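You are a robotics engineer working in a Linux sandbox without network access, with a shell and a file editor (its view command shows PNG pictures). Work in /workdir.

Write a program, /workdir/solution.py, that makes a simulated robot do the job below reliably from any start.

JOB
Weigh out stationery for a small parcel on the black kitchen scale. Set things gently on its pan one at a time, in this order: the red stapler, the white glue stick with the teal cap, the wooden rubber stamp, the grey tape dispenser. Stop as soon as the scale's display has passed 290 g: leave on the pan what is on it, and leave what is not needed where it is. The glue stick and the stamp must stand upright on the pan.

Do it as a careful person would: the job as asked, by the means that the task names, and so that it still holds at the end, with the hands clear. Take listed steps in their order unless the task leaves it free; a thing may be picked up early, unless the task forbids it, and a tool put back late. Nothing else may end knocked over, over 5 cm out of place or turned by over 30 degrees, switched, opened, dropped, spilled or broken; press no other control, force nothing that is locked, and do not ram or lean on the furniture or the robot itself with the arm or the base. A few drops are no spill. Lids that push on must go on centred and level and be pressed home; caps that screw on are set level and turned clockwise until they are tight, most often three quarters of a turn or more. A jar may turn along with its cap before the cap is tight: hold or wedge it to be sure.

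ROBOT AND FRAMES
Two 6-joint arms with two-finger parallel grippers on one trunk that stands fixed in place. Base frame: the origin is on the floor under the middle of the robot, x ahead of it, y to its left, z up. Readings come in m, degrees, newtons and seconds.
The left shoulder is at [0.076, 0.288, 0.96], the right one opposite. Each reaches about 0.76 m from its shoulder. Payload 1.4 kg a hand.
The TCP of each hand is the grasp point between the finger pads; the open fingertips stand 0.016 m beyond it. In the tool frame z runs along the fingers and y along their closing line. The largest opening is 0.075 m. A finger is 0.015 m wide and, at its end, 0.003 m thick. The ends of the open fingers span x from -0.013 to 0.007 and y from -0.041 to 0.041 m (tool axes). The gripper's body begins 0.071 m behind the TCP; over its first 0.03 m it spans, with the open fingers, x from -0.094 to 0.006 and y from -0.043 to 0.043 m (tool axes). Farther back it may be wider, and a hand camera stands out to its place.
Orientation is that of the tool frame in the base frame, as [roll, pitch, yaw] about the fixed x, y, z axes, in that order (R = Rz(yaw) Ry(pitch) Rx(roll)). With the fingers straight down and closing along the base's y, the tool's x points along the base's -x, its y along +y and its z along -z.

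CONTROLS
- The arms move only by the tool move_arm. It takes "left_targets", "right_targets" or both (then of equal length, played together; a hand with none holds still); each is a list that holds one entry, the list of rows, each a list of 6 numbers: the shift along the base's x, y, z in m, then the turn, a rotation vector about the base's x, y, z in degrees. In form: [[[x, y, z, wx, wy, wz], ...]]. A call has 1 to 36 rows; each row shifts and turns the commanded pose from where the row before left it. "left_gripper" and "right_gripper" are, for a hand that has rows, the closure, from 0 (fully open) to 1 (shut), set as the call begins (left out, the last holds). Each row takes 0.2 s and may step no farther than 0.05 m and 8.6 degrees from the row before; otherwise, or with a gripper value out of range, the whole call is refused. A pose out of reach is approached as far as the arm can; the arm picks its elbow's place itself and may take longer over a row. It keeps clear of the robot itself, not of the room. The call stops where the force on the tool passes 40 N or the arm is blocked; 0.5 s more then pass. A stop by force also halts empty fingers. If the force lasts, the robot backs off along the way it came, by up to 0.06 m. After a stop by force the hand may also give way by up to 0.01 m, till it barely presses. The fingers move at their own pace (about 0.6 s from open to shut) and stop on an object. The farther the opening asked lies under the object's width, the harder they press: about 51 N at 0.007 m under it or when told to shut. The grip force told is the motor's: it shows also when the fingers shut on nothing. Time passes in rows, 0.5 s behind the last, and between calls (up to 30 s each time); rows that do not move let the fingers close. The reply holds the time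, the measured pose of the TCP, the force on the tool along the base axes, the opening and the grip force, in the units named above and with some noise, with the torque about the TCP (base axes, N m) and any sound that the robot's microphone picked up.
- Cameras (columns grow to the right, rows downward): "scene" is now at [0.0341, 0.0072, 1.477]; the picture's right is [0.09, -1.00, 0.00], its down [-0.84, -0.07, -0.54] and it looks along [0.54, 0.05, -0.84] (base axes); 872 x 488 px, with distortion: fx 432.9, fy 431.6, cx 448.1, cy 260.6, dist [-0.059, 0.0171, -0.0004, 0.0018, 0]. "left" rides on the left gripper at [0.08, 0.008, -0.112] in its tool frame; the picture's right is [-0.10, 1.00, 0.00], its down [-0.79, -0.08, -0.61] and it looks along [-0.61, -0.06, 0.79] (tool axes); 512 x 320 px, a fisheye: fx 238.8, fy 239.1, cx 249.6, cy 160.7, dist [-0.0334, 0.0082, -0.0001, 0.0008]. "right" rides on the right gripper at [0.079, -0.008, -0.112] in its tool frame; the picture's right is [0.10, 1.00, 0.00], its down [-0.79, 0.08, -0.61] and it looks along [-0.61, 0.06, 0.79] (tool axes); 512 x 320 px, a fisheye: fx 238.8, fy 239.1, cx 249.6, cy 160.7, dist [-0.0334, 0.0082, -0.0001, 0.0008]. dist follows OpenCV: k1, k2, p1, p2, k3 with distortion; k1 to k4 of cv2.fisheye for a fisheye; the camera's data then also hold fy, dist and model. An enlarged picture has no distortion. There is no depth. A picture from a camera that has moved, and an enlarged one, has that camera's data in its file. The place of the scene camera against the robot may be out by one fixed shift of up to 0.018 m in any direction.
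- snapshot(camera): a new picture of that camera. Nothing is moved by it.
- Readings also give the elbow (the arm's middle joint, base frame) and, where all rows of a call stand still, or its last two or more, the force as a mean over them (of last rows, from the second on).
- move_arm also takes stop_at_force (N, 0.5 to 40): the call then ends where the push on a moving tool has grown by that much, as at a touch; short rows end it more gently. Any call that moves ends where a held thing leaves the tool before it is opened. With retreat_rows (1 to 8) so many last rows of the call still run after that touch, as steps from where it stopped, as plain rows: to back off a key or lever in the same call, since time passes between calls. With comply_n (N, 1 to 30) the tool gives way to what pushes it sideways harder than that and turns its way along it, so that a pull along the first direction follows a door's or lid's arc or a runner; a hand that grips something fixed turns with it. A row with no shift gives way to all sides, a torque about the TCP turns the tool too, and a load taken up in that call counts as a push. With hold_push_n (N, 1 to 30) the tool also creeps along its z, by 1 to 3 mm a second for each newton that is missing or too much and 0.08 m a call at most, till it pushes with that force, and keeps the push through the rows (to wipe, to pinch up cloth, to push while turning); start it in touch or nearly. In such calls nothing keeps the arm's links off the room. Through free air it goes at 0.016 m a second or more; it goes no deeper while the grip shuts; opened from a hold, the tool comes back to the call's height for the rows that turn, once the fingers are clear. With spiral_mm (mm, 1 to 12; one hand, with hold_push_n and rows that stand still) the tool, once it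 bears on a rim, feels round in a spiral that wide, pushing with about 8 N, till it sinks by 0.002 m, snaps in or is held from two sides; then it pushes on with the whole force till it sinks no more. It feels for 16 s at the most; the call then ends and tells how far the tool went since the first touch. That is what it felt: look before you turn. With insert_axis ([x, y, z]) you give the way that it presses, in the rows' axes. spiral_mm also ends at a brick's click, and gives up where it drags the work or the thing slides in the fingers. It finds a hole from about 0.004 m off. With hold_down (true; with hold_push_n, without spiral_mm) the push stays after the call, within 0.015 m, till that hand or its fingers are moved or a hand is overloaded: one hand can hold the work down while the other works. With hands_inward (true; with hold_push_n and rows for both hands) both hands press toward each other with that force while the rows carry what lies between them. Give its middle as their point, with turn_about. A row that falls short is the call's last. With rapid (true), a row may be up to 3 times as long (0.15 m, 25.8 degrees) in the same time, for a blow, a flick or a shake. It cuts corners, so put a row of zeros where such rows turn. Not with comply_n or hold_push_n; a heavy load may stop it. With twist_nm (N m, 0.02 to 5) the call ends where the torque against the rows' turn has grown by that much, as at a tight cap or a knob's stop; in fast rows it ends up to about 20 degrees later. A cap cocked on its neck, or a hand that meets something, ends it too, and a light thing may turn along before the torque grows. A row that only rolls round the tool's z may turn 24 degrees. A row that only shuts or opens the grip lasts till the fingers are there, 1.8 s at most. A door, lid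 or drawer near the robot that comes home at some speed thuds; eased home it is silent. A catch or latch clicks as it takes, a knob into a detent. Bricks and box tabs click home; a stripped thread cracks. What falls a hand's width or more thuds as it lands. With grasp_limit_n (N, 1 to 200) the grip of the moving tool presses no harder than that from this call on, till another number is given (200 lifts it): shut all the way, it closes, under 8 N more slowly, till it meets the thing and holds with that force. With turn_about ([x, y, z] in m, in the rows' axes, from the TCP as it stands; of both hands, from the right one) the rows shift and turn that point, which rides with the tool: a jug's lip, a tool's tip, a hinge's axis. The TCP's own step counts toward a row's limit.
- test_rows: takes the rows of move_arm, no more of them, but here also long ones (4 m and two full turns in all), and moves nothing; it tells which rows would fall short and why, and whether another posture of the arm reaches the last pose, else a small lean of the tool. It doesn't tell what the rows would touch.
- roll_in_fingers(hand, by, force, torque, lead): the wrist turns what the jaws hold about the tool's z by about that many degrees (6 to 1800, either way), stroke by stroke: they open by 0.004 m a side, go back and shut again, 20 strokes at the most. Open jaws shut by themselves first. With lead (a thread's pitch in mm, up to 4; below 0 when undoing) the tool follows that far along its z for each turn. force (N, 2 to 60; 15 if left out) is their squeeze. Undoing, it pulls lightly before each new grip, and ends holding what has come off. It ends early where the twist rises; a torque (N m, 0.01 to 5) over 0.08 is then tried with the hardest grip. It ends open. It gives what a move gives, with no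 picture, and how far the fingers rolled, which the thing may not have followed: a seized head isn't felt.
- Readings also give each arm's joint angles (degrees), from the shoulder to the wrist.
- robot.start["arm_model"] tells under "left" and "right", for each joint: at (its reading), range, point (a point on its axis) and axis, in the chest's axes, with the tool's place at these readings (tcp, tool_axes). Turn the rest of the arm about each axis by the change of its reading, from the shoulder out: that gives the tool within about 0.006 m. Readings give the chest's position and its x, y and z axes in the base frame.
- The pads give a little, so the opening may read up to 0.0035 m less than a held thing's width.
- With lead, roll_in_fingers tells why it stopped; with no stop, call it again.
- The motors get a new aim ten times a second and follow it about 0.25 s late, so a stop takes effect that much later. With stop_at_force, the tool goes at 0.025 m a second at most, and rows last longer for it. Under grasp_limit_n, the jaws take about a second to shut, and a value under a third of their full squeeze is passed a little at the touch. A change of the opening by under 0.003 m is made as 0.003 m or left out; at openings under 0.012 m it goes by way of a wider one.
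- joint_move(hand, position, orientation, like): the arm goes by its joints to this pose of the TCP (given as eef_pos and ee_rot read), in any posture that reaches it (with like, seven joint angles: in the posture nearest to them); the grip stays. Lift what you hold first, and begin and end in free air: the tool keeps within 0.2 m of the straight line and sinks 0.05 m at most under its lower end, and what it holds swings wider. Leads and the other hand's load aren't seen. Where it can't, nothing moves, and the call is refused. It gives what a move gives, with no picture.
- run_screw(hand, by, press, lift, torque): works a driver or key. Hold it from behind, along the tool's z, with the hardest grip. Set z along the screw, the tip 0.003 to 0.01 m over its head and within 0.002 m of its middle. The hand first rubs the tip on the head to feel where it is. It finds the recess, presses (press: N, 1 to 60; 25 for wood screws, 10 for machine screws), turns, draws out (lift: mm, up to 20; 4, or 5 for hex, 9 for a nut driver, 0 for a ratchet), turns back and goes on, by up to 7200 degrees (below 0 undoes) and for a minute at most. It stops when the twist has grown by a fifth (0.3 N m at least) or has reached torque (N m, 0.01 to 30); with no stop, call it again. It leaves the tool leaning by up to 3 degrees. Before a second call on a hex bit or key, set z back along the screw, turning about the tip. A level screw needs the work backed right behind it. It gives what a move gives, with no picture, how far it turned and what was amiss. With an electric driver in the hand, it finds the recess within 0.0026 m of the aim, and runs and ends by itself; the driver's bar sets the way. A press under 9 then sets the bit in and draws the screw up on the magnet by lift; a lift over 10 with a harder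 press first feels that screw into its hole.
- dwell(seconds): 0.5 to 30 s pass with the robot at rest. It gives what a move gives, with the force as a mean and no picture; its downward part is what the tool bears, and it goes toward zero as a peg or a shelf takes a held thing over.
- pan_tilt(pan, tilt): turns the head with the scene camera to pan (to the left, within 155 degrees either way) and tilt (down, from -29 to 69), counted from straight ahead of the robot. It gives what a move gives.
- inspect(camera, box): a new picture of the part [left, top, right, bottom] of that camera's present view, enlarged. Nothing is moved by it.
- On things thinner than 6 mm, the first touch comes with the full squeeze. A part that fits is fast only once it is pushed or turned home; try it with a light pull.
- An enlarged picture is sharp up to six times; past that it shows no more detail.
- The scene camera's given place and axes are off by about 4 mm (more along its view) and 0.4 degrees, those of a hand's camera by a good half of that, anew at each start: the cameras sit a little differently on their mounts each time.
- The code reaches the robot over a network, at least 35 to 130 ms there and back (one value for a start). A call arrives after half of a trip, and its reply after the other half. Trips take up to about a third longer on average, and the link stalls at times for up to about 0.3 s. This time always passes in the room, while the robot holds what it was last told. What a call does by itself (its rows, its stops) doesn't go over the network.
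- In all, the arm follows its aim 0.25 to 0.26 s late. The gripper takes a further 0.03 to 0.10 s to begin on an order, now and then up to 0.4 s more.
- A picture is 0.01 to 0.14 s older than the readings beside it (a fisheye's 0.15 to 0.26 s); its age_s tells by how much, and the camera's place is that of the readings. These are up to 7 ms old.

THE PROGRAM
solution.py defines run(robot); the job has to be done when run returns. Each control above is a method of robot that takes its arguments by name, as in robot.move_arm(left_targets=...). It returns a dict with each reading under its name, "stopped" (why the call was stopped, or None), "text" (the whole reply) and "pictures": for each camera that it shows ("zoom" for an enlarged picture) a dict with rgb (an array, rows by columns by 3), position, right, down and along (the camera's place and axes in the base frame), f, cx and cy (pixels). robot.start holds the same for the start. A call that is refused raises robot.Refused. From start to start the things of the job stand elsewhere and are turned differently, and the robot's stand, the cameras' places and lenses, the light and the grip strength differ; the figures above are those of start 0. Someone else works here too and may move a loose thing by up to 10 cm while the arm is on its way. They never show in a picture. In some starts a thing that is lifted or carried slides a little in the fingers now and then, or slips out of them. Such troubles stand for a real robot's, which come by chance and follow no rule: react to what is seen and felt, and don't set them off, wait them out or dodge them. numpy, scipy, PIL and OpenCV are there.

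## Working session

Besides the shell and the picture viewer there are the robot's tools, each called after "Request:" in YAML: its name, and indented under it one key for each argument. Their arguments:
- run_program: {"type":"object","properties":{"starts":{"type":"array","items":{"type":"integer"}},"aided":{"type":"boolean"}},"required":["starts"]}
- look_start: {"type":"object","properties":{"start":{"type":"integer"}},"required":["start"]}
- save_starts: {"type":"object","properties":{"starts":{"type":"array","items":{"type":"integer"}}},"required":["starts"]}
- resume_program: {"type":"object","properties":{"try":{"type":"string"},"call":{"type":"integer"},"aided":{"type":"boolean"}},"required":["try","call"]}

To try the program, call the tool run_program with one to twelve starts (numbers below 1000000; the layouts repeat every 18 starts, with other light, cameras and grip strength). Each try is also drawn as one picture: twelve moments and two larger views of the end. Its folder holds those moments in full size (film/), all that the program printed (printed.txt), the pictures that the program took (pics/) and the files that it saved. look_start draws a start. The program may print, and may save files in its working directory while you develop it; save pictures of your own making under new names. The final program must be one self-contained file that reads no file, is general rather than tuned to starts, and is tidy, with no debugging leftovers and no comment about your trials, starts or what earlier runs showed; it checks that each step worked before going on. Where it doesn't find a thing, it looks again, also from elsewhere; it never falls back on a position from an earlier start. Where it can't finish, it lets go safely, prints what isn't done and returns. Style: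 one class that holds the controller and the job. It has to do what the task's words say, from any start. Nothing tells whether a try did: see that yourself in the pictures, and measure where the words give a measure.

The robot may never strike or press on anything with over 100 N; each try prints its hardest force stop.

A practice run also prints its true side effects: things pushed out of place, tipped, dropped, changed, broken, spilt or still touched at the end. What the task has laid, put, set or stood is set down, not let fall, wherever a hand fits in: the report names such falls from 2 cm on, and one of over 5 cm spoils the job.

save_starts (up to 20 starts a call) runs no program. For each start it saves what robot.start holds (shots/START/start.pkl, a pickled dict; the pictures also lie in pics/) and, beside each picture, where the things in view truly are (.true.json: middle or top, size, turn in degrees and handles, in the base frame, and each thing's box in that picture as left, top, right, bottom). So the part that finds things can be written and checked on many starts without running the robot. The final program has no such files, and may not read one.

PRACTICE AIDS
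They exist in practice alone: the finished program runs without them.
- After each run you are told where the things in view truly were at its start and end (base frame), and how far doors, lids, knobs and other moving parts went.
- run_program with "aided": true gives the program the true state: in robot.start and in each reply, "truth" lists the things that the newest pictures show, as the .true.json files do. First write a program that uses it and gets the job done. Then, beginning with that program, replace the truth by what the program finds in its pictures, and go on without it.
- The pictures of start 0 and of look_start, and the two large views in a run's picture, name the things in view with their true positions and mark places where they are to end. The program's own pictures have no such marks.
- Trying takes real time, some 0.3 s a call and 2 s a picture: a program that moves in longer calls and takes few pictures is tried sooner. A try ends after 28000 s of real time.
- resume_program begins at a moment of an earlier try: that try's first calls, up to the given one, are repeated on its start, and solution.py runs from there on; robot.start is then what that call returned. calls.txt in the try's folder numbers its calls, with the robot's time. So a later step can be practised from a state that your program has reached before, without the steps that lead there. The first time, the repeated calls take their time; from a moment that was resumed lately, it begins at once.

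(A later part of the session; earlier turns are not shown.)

```bash
cd /workdir; ls runs/004_start2/pics; cat > dev/sheet.py <<'E'
import sys, cv2, numpy as np
def sheet(files, out, cols, size=None):
    ims=[]
    for f in files:
        im=cv2.imread(f)
        if size:
            k=min(size[0]/im.shape[1], size[1]/im.shape[0]); im=cv2.resize(im,None,fx=k,fy=k,interpolation=cv2.INTER_AREA if k<1 else cv2.INTER_LINEAR)
        cv2.putText(im,f.split('/')[1][:12]+' '+f.split('/')[-1][:-4],(4,14),0,0.45,(0,255,255),1)
        ims.append(im)
    H=max(i.shape[0] for i in ims); W=max(i.shape[1] for i in ims)
    rows=(len(ims)+cols-1)//cols
    m=np.zeros((rows*H,cols*W,3),np.uint8)
    for i,im in enumerate(ims):
        m[i//cols*H:i//cols*H+im.shape[0], i%cols*W:i%cols*W+im.shape[1]]=im
    cv2.imwrite(out,m,[cv2.IMWRITE_JPEG_QUALITY,90])
if __name__=='__main__':
    size=None if sys.argv[3]=='0' else tuple(map(int,sys.argv[3].split('x')))
    sheet(sys.argv[4:], sys.argv[1], int(sys.argv[2]), size)
E
P=runs/004_start2/pics; python3 dev/sheet.py dev/a.jpg 2 0 $P/003* $P/004*g $P/005*g $P/006*g $P/007*g $P/008*g 2>&1 | tail -1;  python3 dev/sheet.py dev/a.jpg 2 0 $P/004*.png $P/005*.png $P/006*.png $P/007*.png $P/008*.png $P/009*.png;  python3 dev/sheet.py dev/b.jpg 3 0 $P/01[6789]*.png $P/02*.png
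```

```text
000_left.json
000_left.png
000_right.json
000_right.png
000_scene.json
000_scene.png
003_scene.json
003_scene.png
004_zoom.json
004_zoom.png
005_zoom.json
005_zoom.png
006_zoom.json
006_zoom.png
007_zoom.json
007_zoom.png
008_zoom.json
008_zoom.png
009_zoom.json
009_zoom.png
010_zoom.json
010_zoom.png
011_zoom.json
011_zoom.png
012_zoom.json
012_zoom.png
016_left.json
016_left.png
017_scene.json
017_scene.png
018_zoom.json
018_zoom.png
019_zoom.json
019_zoom.png
020_zoom.json
020_zoom.png
AttributeError: 'NoneType' object has no attribute 'shape'
```

View /workdir/dev/a.jpg

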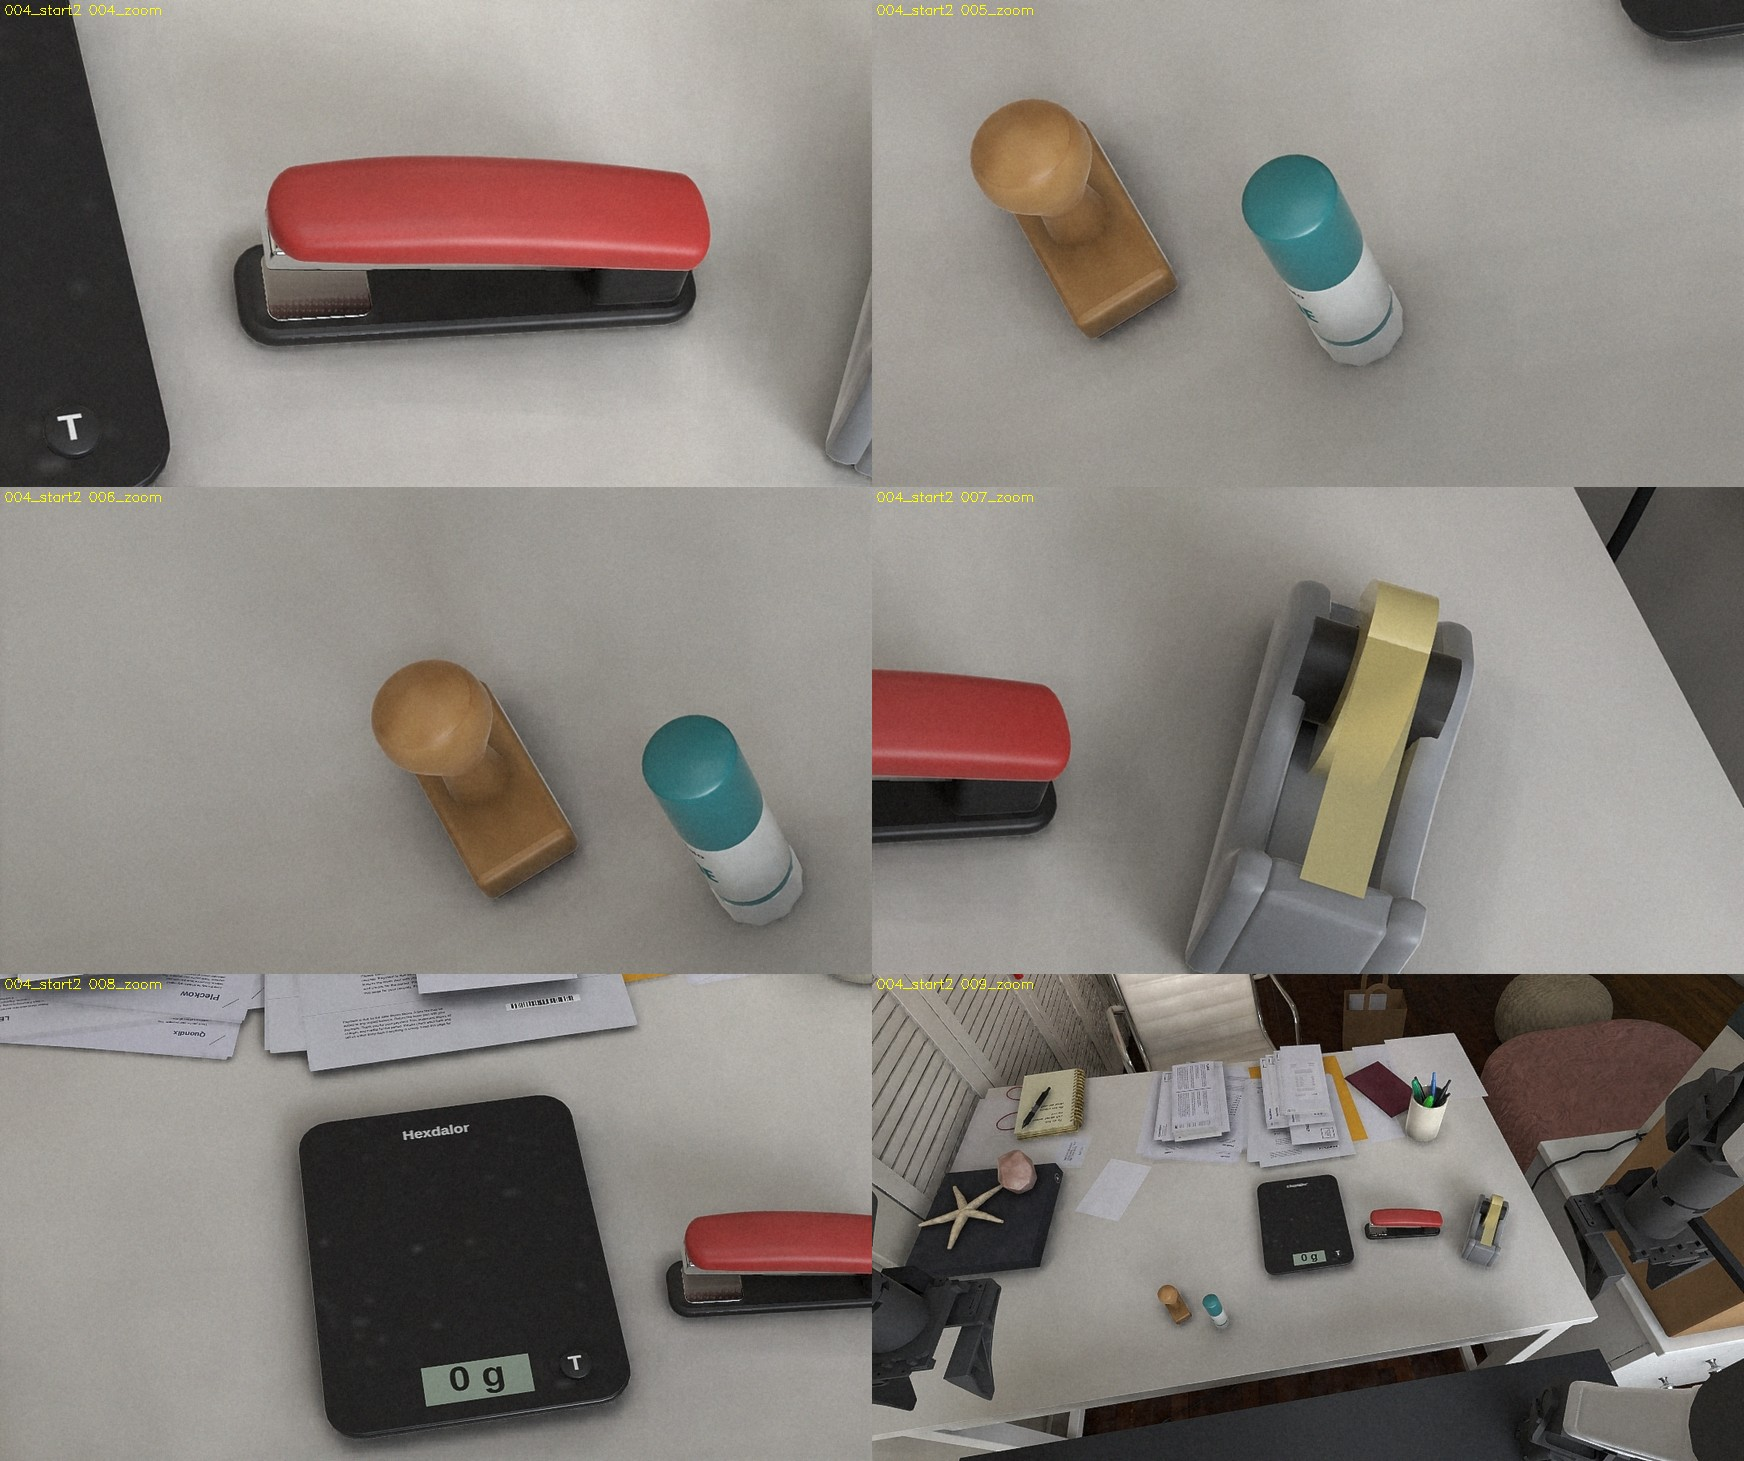

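View /workdir/dev/b.jpg

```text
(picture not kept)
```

```bash
cd /workdir; cat > dev/lib.py <<'E'
import json, pickle, glob, os
import numpy as np, cv2
from scipy.spatial.transform import Rotation as Rot
def load(path):
    pic = json.load(open(path[:-4]+'.json'))
    for k in ('position','right','down','along'): pic[k]=np.array(pic[k])
    pic['rgb'] = cv2.imread(path)[:,:,::-1].copy()
    return pic
def proj(pic, P):
    A = np.array([pic['right'], pic['down'], pic['along']])
    c = (np.atleast_2d(P) - pic['position']) @ A.T
    if pic.get('model') == 'fisheye':
        r = np.hypot(c[:,0], c[:,1]); th = np.arctan2(r, c[:,2]); k = pic['dist']
        td = th*(1+k[0]*th**2+k[1]*th**4+k[2]*th**6+k[3]*th**8)
        x, y = c[:,0]*td/r, c[:,1]*td/r
    else:
        x, y = c[:,0]/c[:,2], c[:,1]/c[:,2]
        if 'dist' in pic:
            k1,k2,p1,p2,k3 = pic['dist']; r2 = x*x+y*y; g = 1+k1*r2+k2*r2**2+k3*r2**3
            x, y = x*g+2*p1*x*y+p2*(r2+2*x*x), y*g+p1*(r2+2*y*y)+2*p2*x*y
    return np.c_[pic['f']*x+pic['cx'], pic.get('fy', pic['f'])*y+pic['cy']]
class Arm:
    def __init__(s, model, chest):
        idx=[0,1,3,4,5,6]
        s.q0=np.radians(np.array(model['at'])[idx]); s.lim=np.radians(np.array(model['range'])[idx])
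        s.P=np.array(model['point'])[idx]+chest; s.A=np.array(model['axis'])[idx]; s.A/=np.linalg.norm(s.A,axis=1)[:,None]
        s.tcp=np.array(model['tcp'])+chest; s.R0=Rot.from_matrix(np.array(model['tool_axes']).T).as_matrix()
    def fk(s,q):
        R=np.eye(3); t=np.zeros(3); pts=[]; ax=[]
        for i in range(6):
            pts.append(R@s.P[i]+t); ax.append(R@s.A[i])
            Ri=cv2.Rodrigues(s.A[i]*(q[i]-s.q0[i]))[0]
            t=t+R@(s.P[i]-Ri@s.P[i]); R=R@Ri
        return R@s.tcp+t, R@s.R0, np.array(pts), np.array(ax)
    def ik(s,p,R,q=None):
        q=s.q0.copy() if q is None else q.copy()
        for it in range(60):
            p1,R1,pts,ax=s.fk(q)
            e=np.r_[p-p1,0.2*cv2.Rodrigues(R@R1.T)[0].ravel()]
            if np.abs(e).max()<1e-4: return q
            J=np.vstack([np.cross(ax,p1-pts).T,0.2*ax.T])
            d=J.T@np.linalg.solve(J@J.T+1e-4*np.eye(6),e)
            q=np.clip(q+d*min(1,0.4/np.abs(d).max()),s.lim[:,0],s.lim[:,1])
        return None
DOWN=np.diag([-1.,1,-1])
def tool(head,tilt):
    return Rot.from_euler('yz',[-tilt,head],degrees=True).as_matrix()@DOWN
E
cat > dev/reach.py <<'E'
from lib import *
d=pickle.load(open('shots/0/start.pkl','rb'))
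L=Arm(d['arm_model']['left'],np.array(d['chest position']))
R=Arm(d['arm_model']['right'],np.array(d['chest position']))
np.set_printoptions(precision=4,suppress=True,linewidth=200)
for A in (L,R):
    p,Rm,pts,ax=A.fk(np.radians([0,0,90,90,90,0])); print(p,Rm,pts,ax,sep='\n')
for z in (0.80,0.83,0.90):
  print('z',z)
  for tilt in (0,15,25,35,45,55):
    row=[]
    for dh in (0,20,45,70,90,110):
        ok=[]
        for r in np.arange(0.1,0.8,0.01):
            q=L.ik(np.array([0.06+r,0.3,z]),tool(dh,tilt))
            if q is not None and (q>L.lim[:,0]+0.07).all() and (q<L.lim[:,1]-0.07).all() and q[2]>np.radians(30): ok.append(r)
        row.append('%.2f-%.2f'%(min(ok),max(ok)) if ok else '    -    ')
    print(tilt,row)
E
PYTHONPATH=dev python3 dev/reach.py
cat > dev/rect.py <<'E'
from lib import *
pic=load('runs/004_start2/pics/008_zoom.png')
k=4000
xs=np.arange(0.518+0.13,0.518-0.13,-1/k); ys=np.arange(-0.05+0.11,-0.05-0.11,-1/k)
Y,X=np.meshgrid(ys,xs)
uv=proj(pic,np.c_[X.ravel(),Y.ravel(),np.full(X.size,0.758)]).reshape(*X.shape,2).astype('f')
cv2.imwrite('dev/a.jpg',cv2.remap(pic['rgb'][:,:,::-1],uv[...,0],uv[...,1],cv2.INTER_CUBIC))
E
PYTHONPATH=dev python3 dev/rect.py
```

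```text
Traceback (most recent call last):
  File "/workdir/dev/reach.py", line 1, in <module>
    from lib import *
  File "/workdir/dev/lib.py", line 2, in <module>
    import numpy as np, cv2
ModuleNotFoundError: No module named 'cv2'
Traceback (most recent call last):
  File "/workdir/dev/rect.py", line 1, in <module>
    from lib import *
  File "/workdir/dev/lib.py", line 2, in <module>
    import numpy as np, cv2
ModuleNotFoundError: No module named 'cv2'
```

View /workdir/dev/a.jpg

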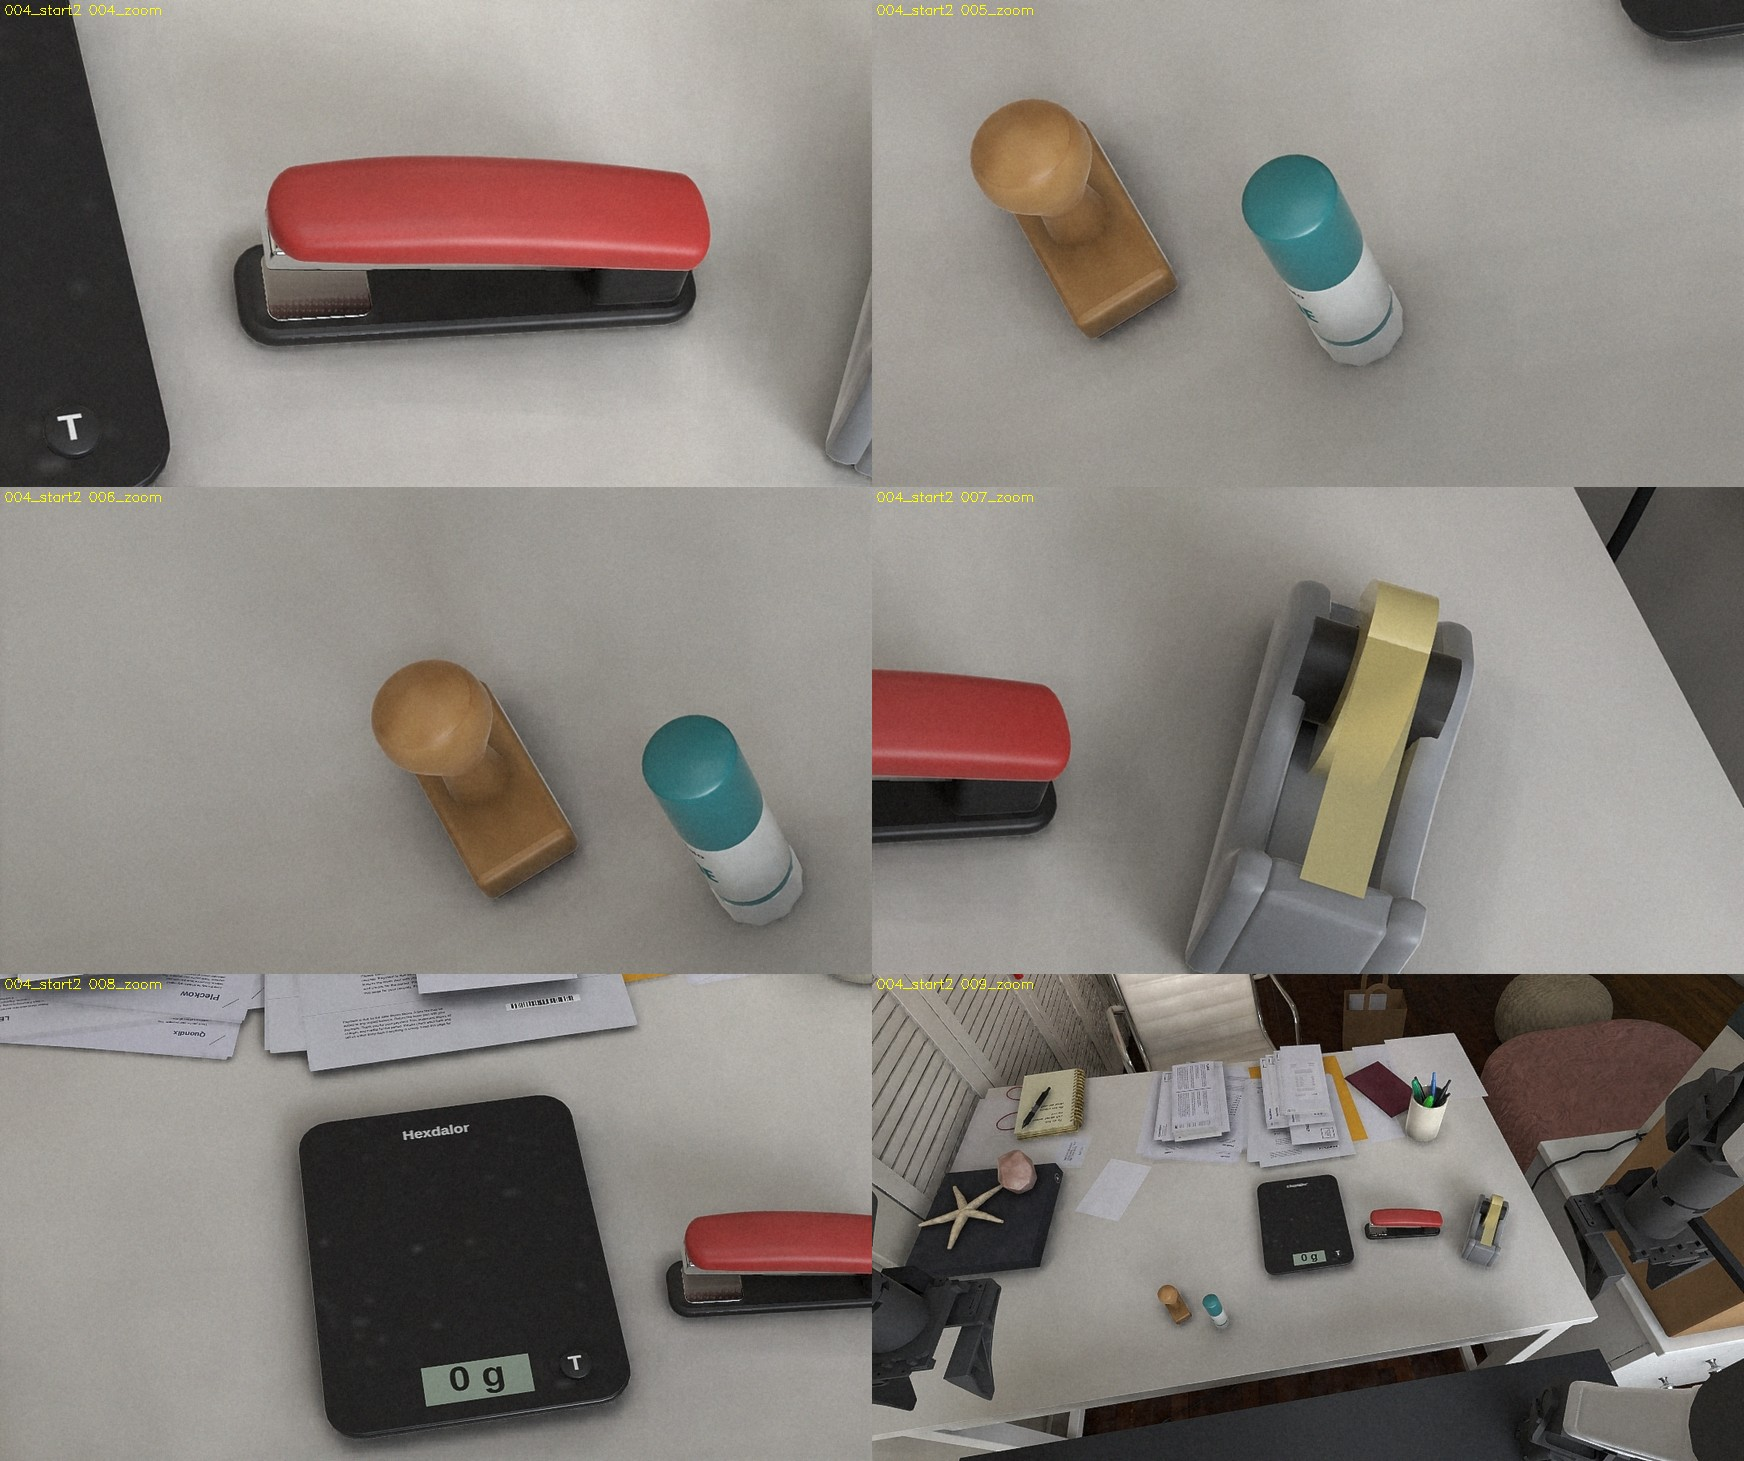

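```bash
cd /workdir; python3 dev/reach.py; python3 dev/rect.py
```

```text
[0.2811 0.3001 1.0439]
[[-1.     -0.0001 -0.    ]
 [-0.0001  1.     -0.0001]
 [ 0.     -0.0001 -1.    ]]
[[0.0601 0.3001 0.9193]
 [0.0801 0.3001 0.9602]
 [0.0801 0.3001 1.2242]
 [0.3251 0.3001 1.2842]
 [0.3646 0.3001 1.2102]
 [0.3251 0.3001 1.1749]]
[[ 0.      0.     -1.    ]
 [ 0.      1.      0.    ]
 [ 0.      1.      0.    ]
 [ 0.      1.      0.    ]
 [ 1.      0.      0.    ]
 [ 0.      0.0001  1.    ]]
[ 0.2811 -0.2999  1.0439]
[[-1.  0. -0.]
 [ 0.  1.  0.]
 [ 0.  0. -1.]]
[[ 0.0601 -0.2999  0.9193]
 [ 0.0801 -0.2999  0.9602]
 [ 0.0801 -0.2999  1.2242]
 [ 0.3251 -0.2998  1.2842]
 [ 0.3646 -0.2999  1.2102]
 [ 0.3251 -0.2999  1.1749]]
[[ 0.      0.      1.    ]
 [ 0.      1.      0.    ]
 [ 0.      1.      0.    ]
 [ 0.      1.      0.    ]
 [-1.      0.      0.0001]
 [-0.      0.     -1.    ]]
z 0.8
0 ['0.10-0.48', '0.10-0.48', '0.10-0.49', '0.10-0.50', '0.10-0.52', '0.10-0.53']
15 ['0.10-0.54', '0.10-0.54', '0.10-0.53', '0.10-0.53', '0.10-0.52', '0.10-0.51']
25 ['0.16-0.58', '0.15-0.58', '0.13-0.56', '0.10-0.54', '0.10-0.52', '    -    ']
35 ['0.21-0.62', '0.20-0.62', '0.15-0.59', '0.10-0.55', '0.17-0.51', '    -    ']
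45 ['0.26-0.66', '0.24-0.66', '0.17-0.62', '0.14-0.56', '0.28-0.50', '    -    ']
55 ['0.30-0.70', '0.28-0.69', '0.13-0.65', '0.20-0.57', '0.44-0.48', '    -    ']
z 0.83
0 ['0.10-0.47', '0.10-0.47', '0.10-0.48', '0.10-0.50', '0.10-0.51', '0.10-0.53']
15 ['0.10-0.53', '0.10-0.53', '0.10-0.53', '0.10-0.52', '0.10-0.51', '0.10-0.50']
25 ['0.10-0.58', '0.10-0.57', '0.10-0.56', '0.10-0.53', '0.10-0.51', '    -    ']
35 ['0.17-0.62', '0.16-0.61', '0.10-0.59', '0.10-0.55', '0.17-0.51', '    -    ']
45 ['0.24-0.66', '0.22-0.65', '0.10-0.62', '0.14-0.56', '0.28-0.49', '    -    ']
55 ['0.29-0.70', '0.27-0.69', '0.13-0.64', '0.20-0.56', '0.44-0.46', '    -    ']
z 0.9
0 ['0.10-0.44', '0.10-0.44', '0.10-0.45', '0.10-0.47', '0.10-0.48', '0.10-0.50']
15 ['0.10-0.51', '0.10-0.51', '0.10-0.51', '0.10-0.50', '0.10-0.48', '0.10-0.46']
25 ['0.10-0.56', '0.10-0.55', '0.10-0.54', '0.10-0.51', '0.10-0.48', '    -    ']
35 ['0.10-0.60', '0.10-0.60', '0.10-0.57', '0.10-0.53', '0.17-0.46', '    -    ']
45 ['0.13-0.65', '0.10-0.64', '0.10-0.60', '0.14-0.54', '0.28-0.44', '    -    ']
55 ['0.17-0.69', '0.12-0.67', '0.13-0.63', '0.20-0.55', '    -    ', '    -    ']
```

View /workdir/dev/a.jpg

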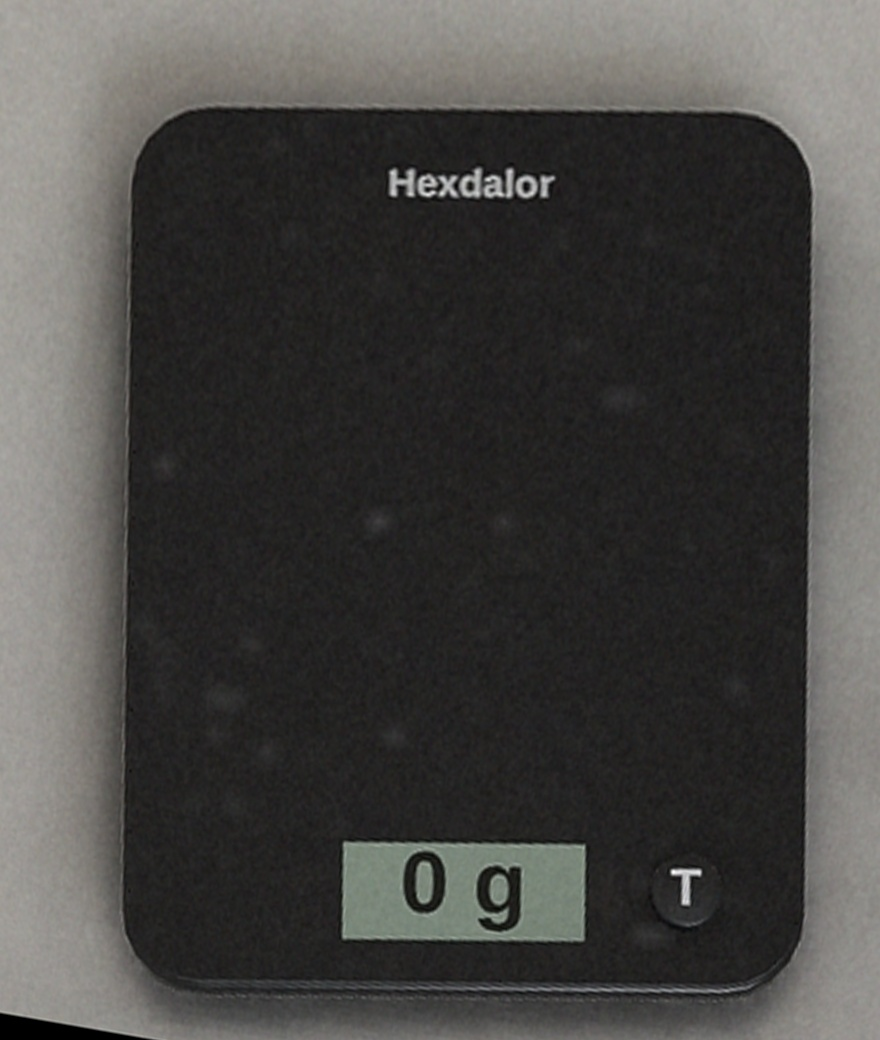

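Request:
run_program:
  starts: [2,8,10,13]
  aided: true

```text
start 2: the program crashed; ended at 7 s after 10 calls; force stops 0; side effects: none; picture: runs/005_start2/film.png
truly, at the start (base frame, m): stapler middle [0.474, -0.243, 0.756], turned -96.0 degrees; kitchen scale pan top [0.536, -0.05, 0.758], turned -90.0 degrees; glue stick middle [0.338, 0.12, 0.788], turned -159.0 degrees; rubber stamp middle [0.378, 0.198, 0.779], turned 26.0 degrees; tape dispenser middle [0.442, -0.401, 0.776], turned -31.0 degrees; brown paper bag middle [0.33, -0.725, 0.885]; kitchen scale tare button middle [0.432, -0.105, 0.759], slid to -0.0 (shut 0.0, open 0.002); kitchen scale middle [0.518, -0.05, 0.749], turned -90.0 degrees; stapler arm middle [0.474, -0.244, 0.781], turned to -0.0 degrees (shut 0.0, open 9.0)
truly, at the end (base frame, m): stapler middle [0.474, -0.243, 0.756], turned -96.0 degrees; kitchen scale pan top [0.536, -0.05, 0.758], turned -90.0 degrees; glue stick middle [0.338, 0.12, 0.788], turned -159.0 degrees; rubber stamp middle [0.378, 0.198, 0.779], turned 26.0 degrees; tape dispenser middle [0.442, -0.401, 0.776], turned -31.0 degrees; kitchen scale middle [0.518, -0.05, 0.749], turned -90.0 degrees; kitchen scale tare button middle [0.432, -0.105, 0.759], slid to -0.0 (shut 0.0, open 0.002); stapler arm middle [0.474, -0.244, 0.781], turned to -0.0 degrees (shut 0.0, open 9.0); brown paper bag middle [0.33, -0.725, 0.885]; note sheet middle [0.678, 0.337, 0.74], its own corners [[0.63, 0.413, 0.74], [0.59, 0.322, 0.74], [0.727, 0.26, 0.74], [0.767, 0.352, 0.74]], 100% lying open; stapled course notes middle [0.823, -0.08, 0.745], turned -88.0 degrees; stapled loan statement middle [0.835, -0.066, 0.745], turned -92.0 degrees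; stapled clinic bill middle [0.865, 0.143, 0.742], turned 76.0 degrees; bank notice envelope middle [0.841, -0.108, 0.76], turned 179.0 degrees; stapled lease middle [0.883, 0.147, 0.743], turned 90.0 degrees
truly, parts that move: kitchen scale tare button slides from 0 (shut) to 2 (open) mm: -0 at the start, -0 to -0 on the way, -0 at the end; stapler arm turns from 0 (shut) to 9 (open) degrees: -0 at the start, -0 to -0 on the way, -0 at the end
left [0.483 0.07  0.936] -74 34 [ 1.5 -1.1  3. ] [0.1 0.3 0.3] [-10.3, 4.0, -2.4]
Traceback (most recent call last):
  File "solution.py", line 91, in run
    b.look(h,[90,-50,410,270],'scale')
    ~~~~~~^^^^^^^^^^^^^^^^^^^^^^^^^^^^
  File "solution.py", line 63, in look
    z=s.robot.inspect(camera=cam,box=[int(b) for b in box])
Refused: -50 is not a number from 0 to 320

start 8: the program crashed; ended at 8 s after 10 calls; force stops 0; side effects: none; picture: runs/005_start8/film.png
truly, at the start (base frame, m): stapler middle [0.469, -0.209, 0.756], turned -24.0 degrees; kitchen scale pan top [0.432, -0.05, 0.758], turned -90.0 degrees; glue stick middle [0.285, 0.08, 0.788], turned 72.0 degrees; rubber stamp middle [0.27, 0.294, 0.779], turned -7.0 degrees; tape dispenser middle [0.431, -0.423, 0.776], turned -79.0 degrees; brown paper bag middle [0.33, -0.725, 0.885]; kitchen scale tare button middle [0.328, -0.105, 0.759], slid to -0.0 (shut 0.0, open 0.002); kitchen scale middle [0.414, -0.05, 0.749], turned -90.0 degrees; stapler arm middle [0.47, -0.21, 0.781], turned to -0.0 degrees (shut 0.0, open 9.0)
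truly, at the end (base frame, m): stapler middle [0.469, -0.209, 0.756], turned -24.0 degrees; kitchen scale pan top [0.432, -0.05, 0.758], turned -90.0 degrees; glue stick middle [0.285, 0.08, 0.788], turned 72.0 degrees; rubber stamp middle [0.27, 0.294, 0.779], turned -7.0 degrees; tape dispenser middle [0.431, -0.423, 0.776], turned -79.0 degrees; kitchen scale tare button middle [0.328, -0.105, 0.759], slid to -0.0 (shut 0.0, open 0.002); kitchen scale middle [0.414, -0.05, 0.749], turned -90.0 degrees; stapler arm middle [0.47, -0.21, 0.781], turned to -0.0 degrees (shut 0.0, open 9.0); brown paper bag middle [0.33, -0.725, 0.885]
truly, parts that move: kitchen scale tare button slides from 0 (shut) to 2 (open) mm: -0 at the start, -0 to -0 on the way, -0 at the end; stapler arm turns from 0 (shut) to 9 (open) degrees: -0 at the start, -0 to -0 on the way, -0 at the end
left [ 0.324 -0.019  0.941] -19 27 [-1.9 -0.9  3.7] [-0.7 -0.  -0.5] [-2.9, 5.4, -1.6]
Traceback (most recent call last):
  File "solution.py", line 91, in run
    b.look(h,[90,-50,410,270],'scale')
    ~~~~~~^^^^^^^^^^^^^^^^^^^^^^^^^^^^
  File "solution.py", line 63, in look
    z=s.robot.inspect(camera=cam,box=[int(b) for b in box])
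Refused: -50 is not a number from 0 to 320

start 10: the program crashed; ended at 7 s after 10 calls; force stops 0; side effects: none; picture: runs/005_start10/film.png
truly, at the start (base frame, m): stapler middle [0.44, -0.281, 0.756], turned 82.0 degrees; kitchen scale pan top [0.519, -0.05, 0.758], turned -90.0 degrees; glue stick middle [0.304, 0.059, 0.788], turned 124.0 degrees; rubber stamp middle [0.271, 0.272, 0.779], turned 72.0 degrees; tape dispenser middle [0.449, -0.479, 0.776], turned 135.0 degrees; kitchen scale tare button middle [0.415, -0.105, 0.759], slid to -0.0 (shut 0.0, open 0.002); stapler arm middle [0.44, -0.28, 0.781], turned to -0.0 degrees (shut 0.0, open 9.0); kitchen scale middle [0.501, -0.05, 0.749], turned -90.0 degrees
truly, at the end (base frame, m): stapler middle [0.44, -0.281, 0.756], turned 82.0 degrees; kitchen scale pan top [0.519, -0.05, 0.758], turned -90.0 degrees; glue stick middle [0.304, 0.059, 0.788], turned 124.0 degrees; rubber stamp middle [0.271, 0.272, 0.779], turned 72.0 degrees; tape dispenser middle [0.449, -0.479, 0.776], turned 135.0 degrees; kitchen scale middle [0.501, -0.05, 0.749], turned -90.0 degrees; kitchen scale tare button middle [0.415, -0.105, 0.759], slid to -0.0 (shut 0.0, open 0.002); stapler arm middle [0.44, -0.28, 0.781], turned to -0.0 degrees (shut 0.0, open 9.0); brown paper bag middle [0.33, -0.725, 0.885]; note sheet middle [0.678, 0.337, 0.74], its own corners [[0.63, 0.413, 0.74], [0.59, 0.322, 0.74], [0.727, 0.26, 0.74], [0.767, 0.352, 0.74]], 100% lying open; stapled course notes middle [0.823, -0.08, 0.745], turned -88.0 degrees; stapled loan statement middle [0.835, -0.066, 0.745], turned -92.0 degrees; bank notice envelope middle [0.841, -0.108, 0.76], turned 179.0 degrees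; stapled clinic bill middle [0.865, 0.143, 0.742], turned 76.0 degrees
truly, parts that move: kitchen scale tare button slides from 0 (shut) to 2 (open) mm: -0 at the start, -0 to -0 on the way, -0 at the end; stapler arm turns from 0 (shut) to 9 (open) degrees: -0 at the start, -0 to -0 on the way, -0 at the end
left [0.481 0.057 0.915] -80 35 [-3.4  2.8  1.2] [0.4 0.1 0.4] [-8.4, 4.0, -1.5]
Traceback (most recent call last):
  File "solution.py", line 91, in run
    b.look(h,[90,-50,410,270],'scale')
    ~~~~~~^^^^^^^^^^^^^^^^^^^^^^^^^^^^
  File "solution.py", line 63, in look
    z=s.robot.inspect(camera=cam,box=[int(b) for b in box])
Refused: -50 is not a number from 0 to 320

start 13: the program crashed; ended at 7 s after 10 calls; force stops 0; side effects: none; picture: runs/005_start13/film.png
truly, at the start (base frame, m): stapler middle [0.517, -0.226, 0.756], turned -12.0 degrees; kitchen scale pan top [0.548, -0.05, 0.758], turned -90.0 degrees; glue stick middle [0.426, 0.076, 0.788], turned 72.0 degrees; rubber stamp middle [0.412, 0.227, 0.779], turned -52.0 degrees; tape dispenser middle [0.516, -0.417, 0.776], turned 58.0 degrees; brown paper bag middle [0.43, -0.725, 0.885]; kitchen scale tare button middle [0.444, -0.105, 0.759], slid to -0.0 (shut 0.0, open 0.002); kitchen scale middle [0.53, -0.05, 0.749], turned -90.0 degrees; stapler arm middle [0.518, -0.226, 0.781], turned to -0.0 degrees (shut 0.0, open 9.0)
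truly, at the end (base frame, m): stapler middle [0.517, -0.226, 0.756], turned -12.0 degrees; kitchen scale pan top [0.548, -0.05, 0.758], turned -90.0 degrees; glue stick middle [0.426, 0.076, 0.788], turned 72.0 degrees; rubber stamp middle [0.412, 0.227, 0.779], turned -52.0 degrees; tape dispenser middle [0.516, -0.417, 0.776], turned 58.0 degrees; kitchen scale tare button middle [0.444, -0.105, 0.759], slid to -0.0 (shut 0.0, open 0.002); kitchen scale middle [0.53, -0.05, 0.749], turned -90.0 degrees; stapler arm middle [0.518, -0.226, 0.781], turned to -0.0 degrees (shut 0.0, open 9.0); brown paper bag middle [0.43, -0.725, 0.885]
truly, parts that move: kitchen scale tare button slides from 0 (shut) to 2 (open) mm: -0 at the start, -0 to -0 on the way, -0 at the end; stapler arm turns from 0 (shut) to 9 (open) degrees: -0 at the start, -0 to -0 on the way, -0 at the end
left [0.418 0.007 0.952] -27 31 [-4.5  1.6  2.8] [-0.7  0.7  0.6] [-4.0, 5.1, -1.7]
Traceback (most recent call last):
  File "solution.py", line 91, in run
    b.look(h,[90,-50,410,270],'scale')
    ~~~~~~^^^^^^^^^^^^^^^^^^^^^^^^^^^^
  File "solution.py", line 63, in look
    z=s.robot.inspect(camera=cam,box=[int(b) for b in box])
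Refused: -50 is not a number from 0 to 320
```

```bash
cd /workdir; sed -i "s/b.look(h,\[90,-50,410,270\],'scale')/b.look(h,[100,0,400,210],'scale')/" solution.py
```

```text
(no output)
```

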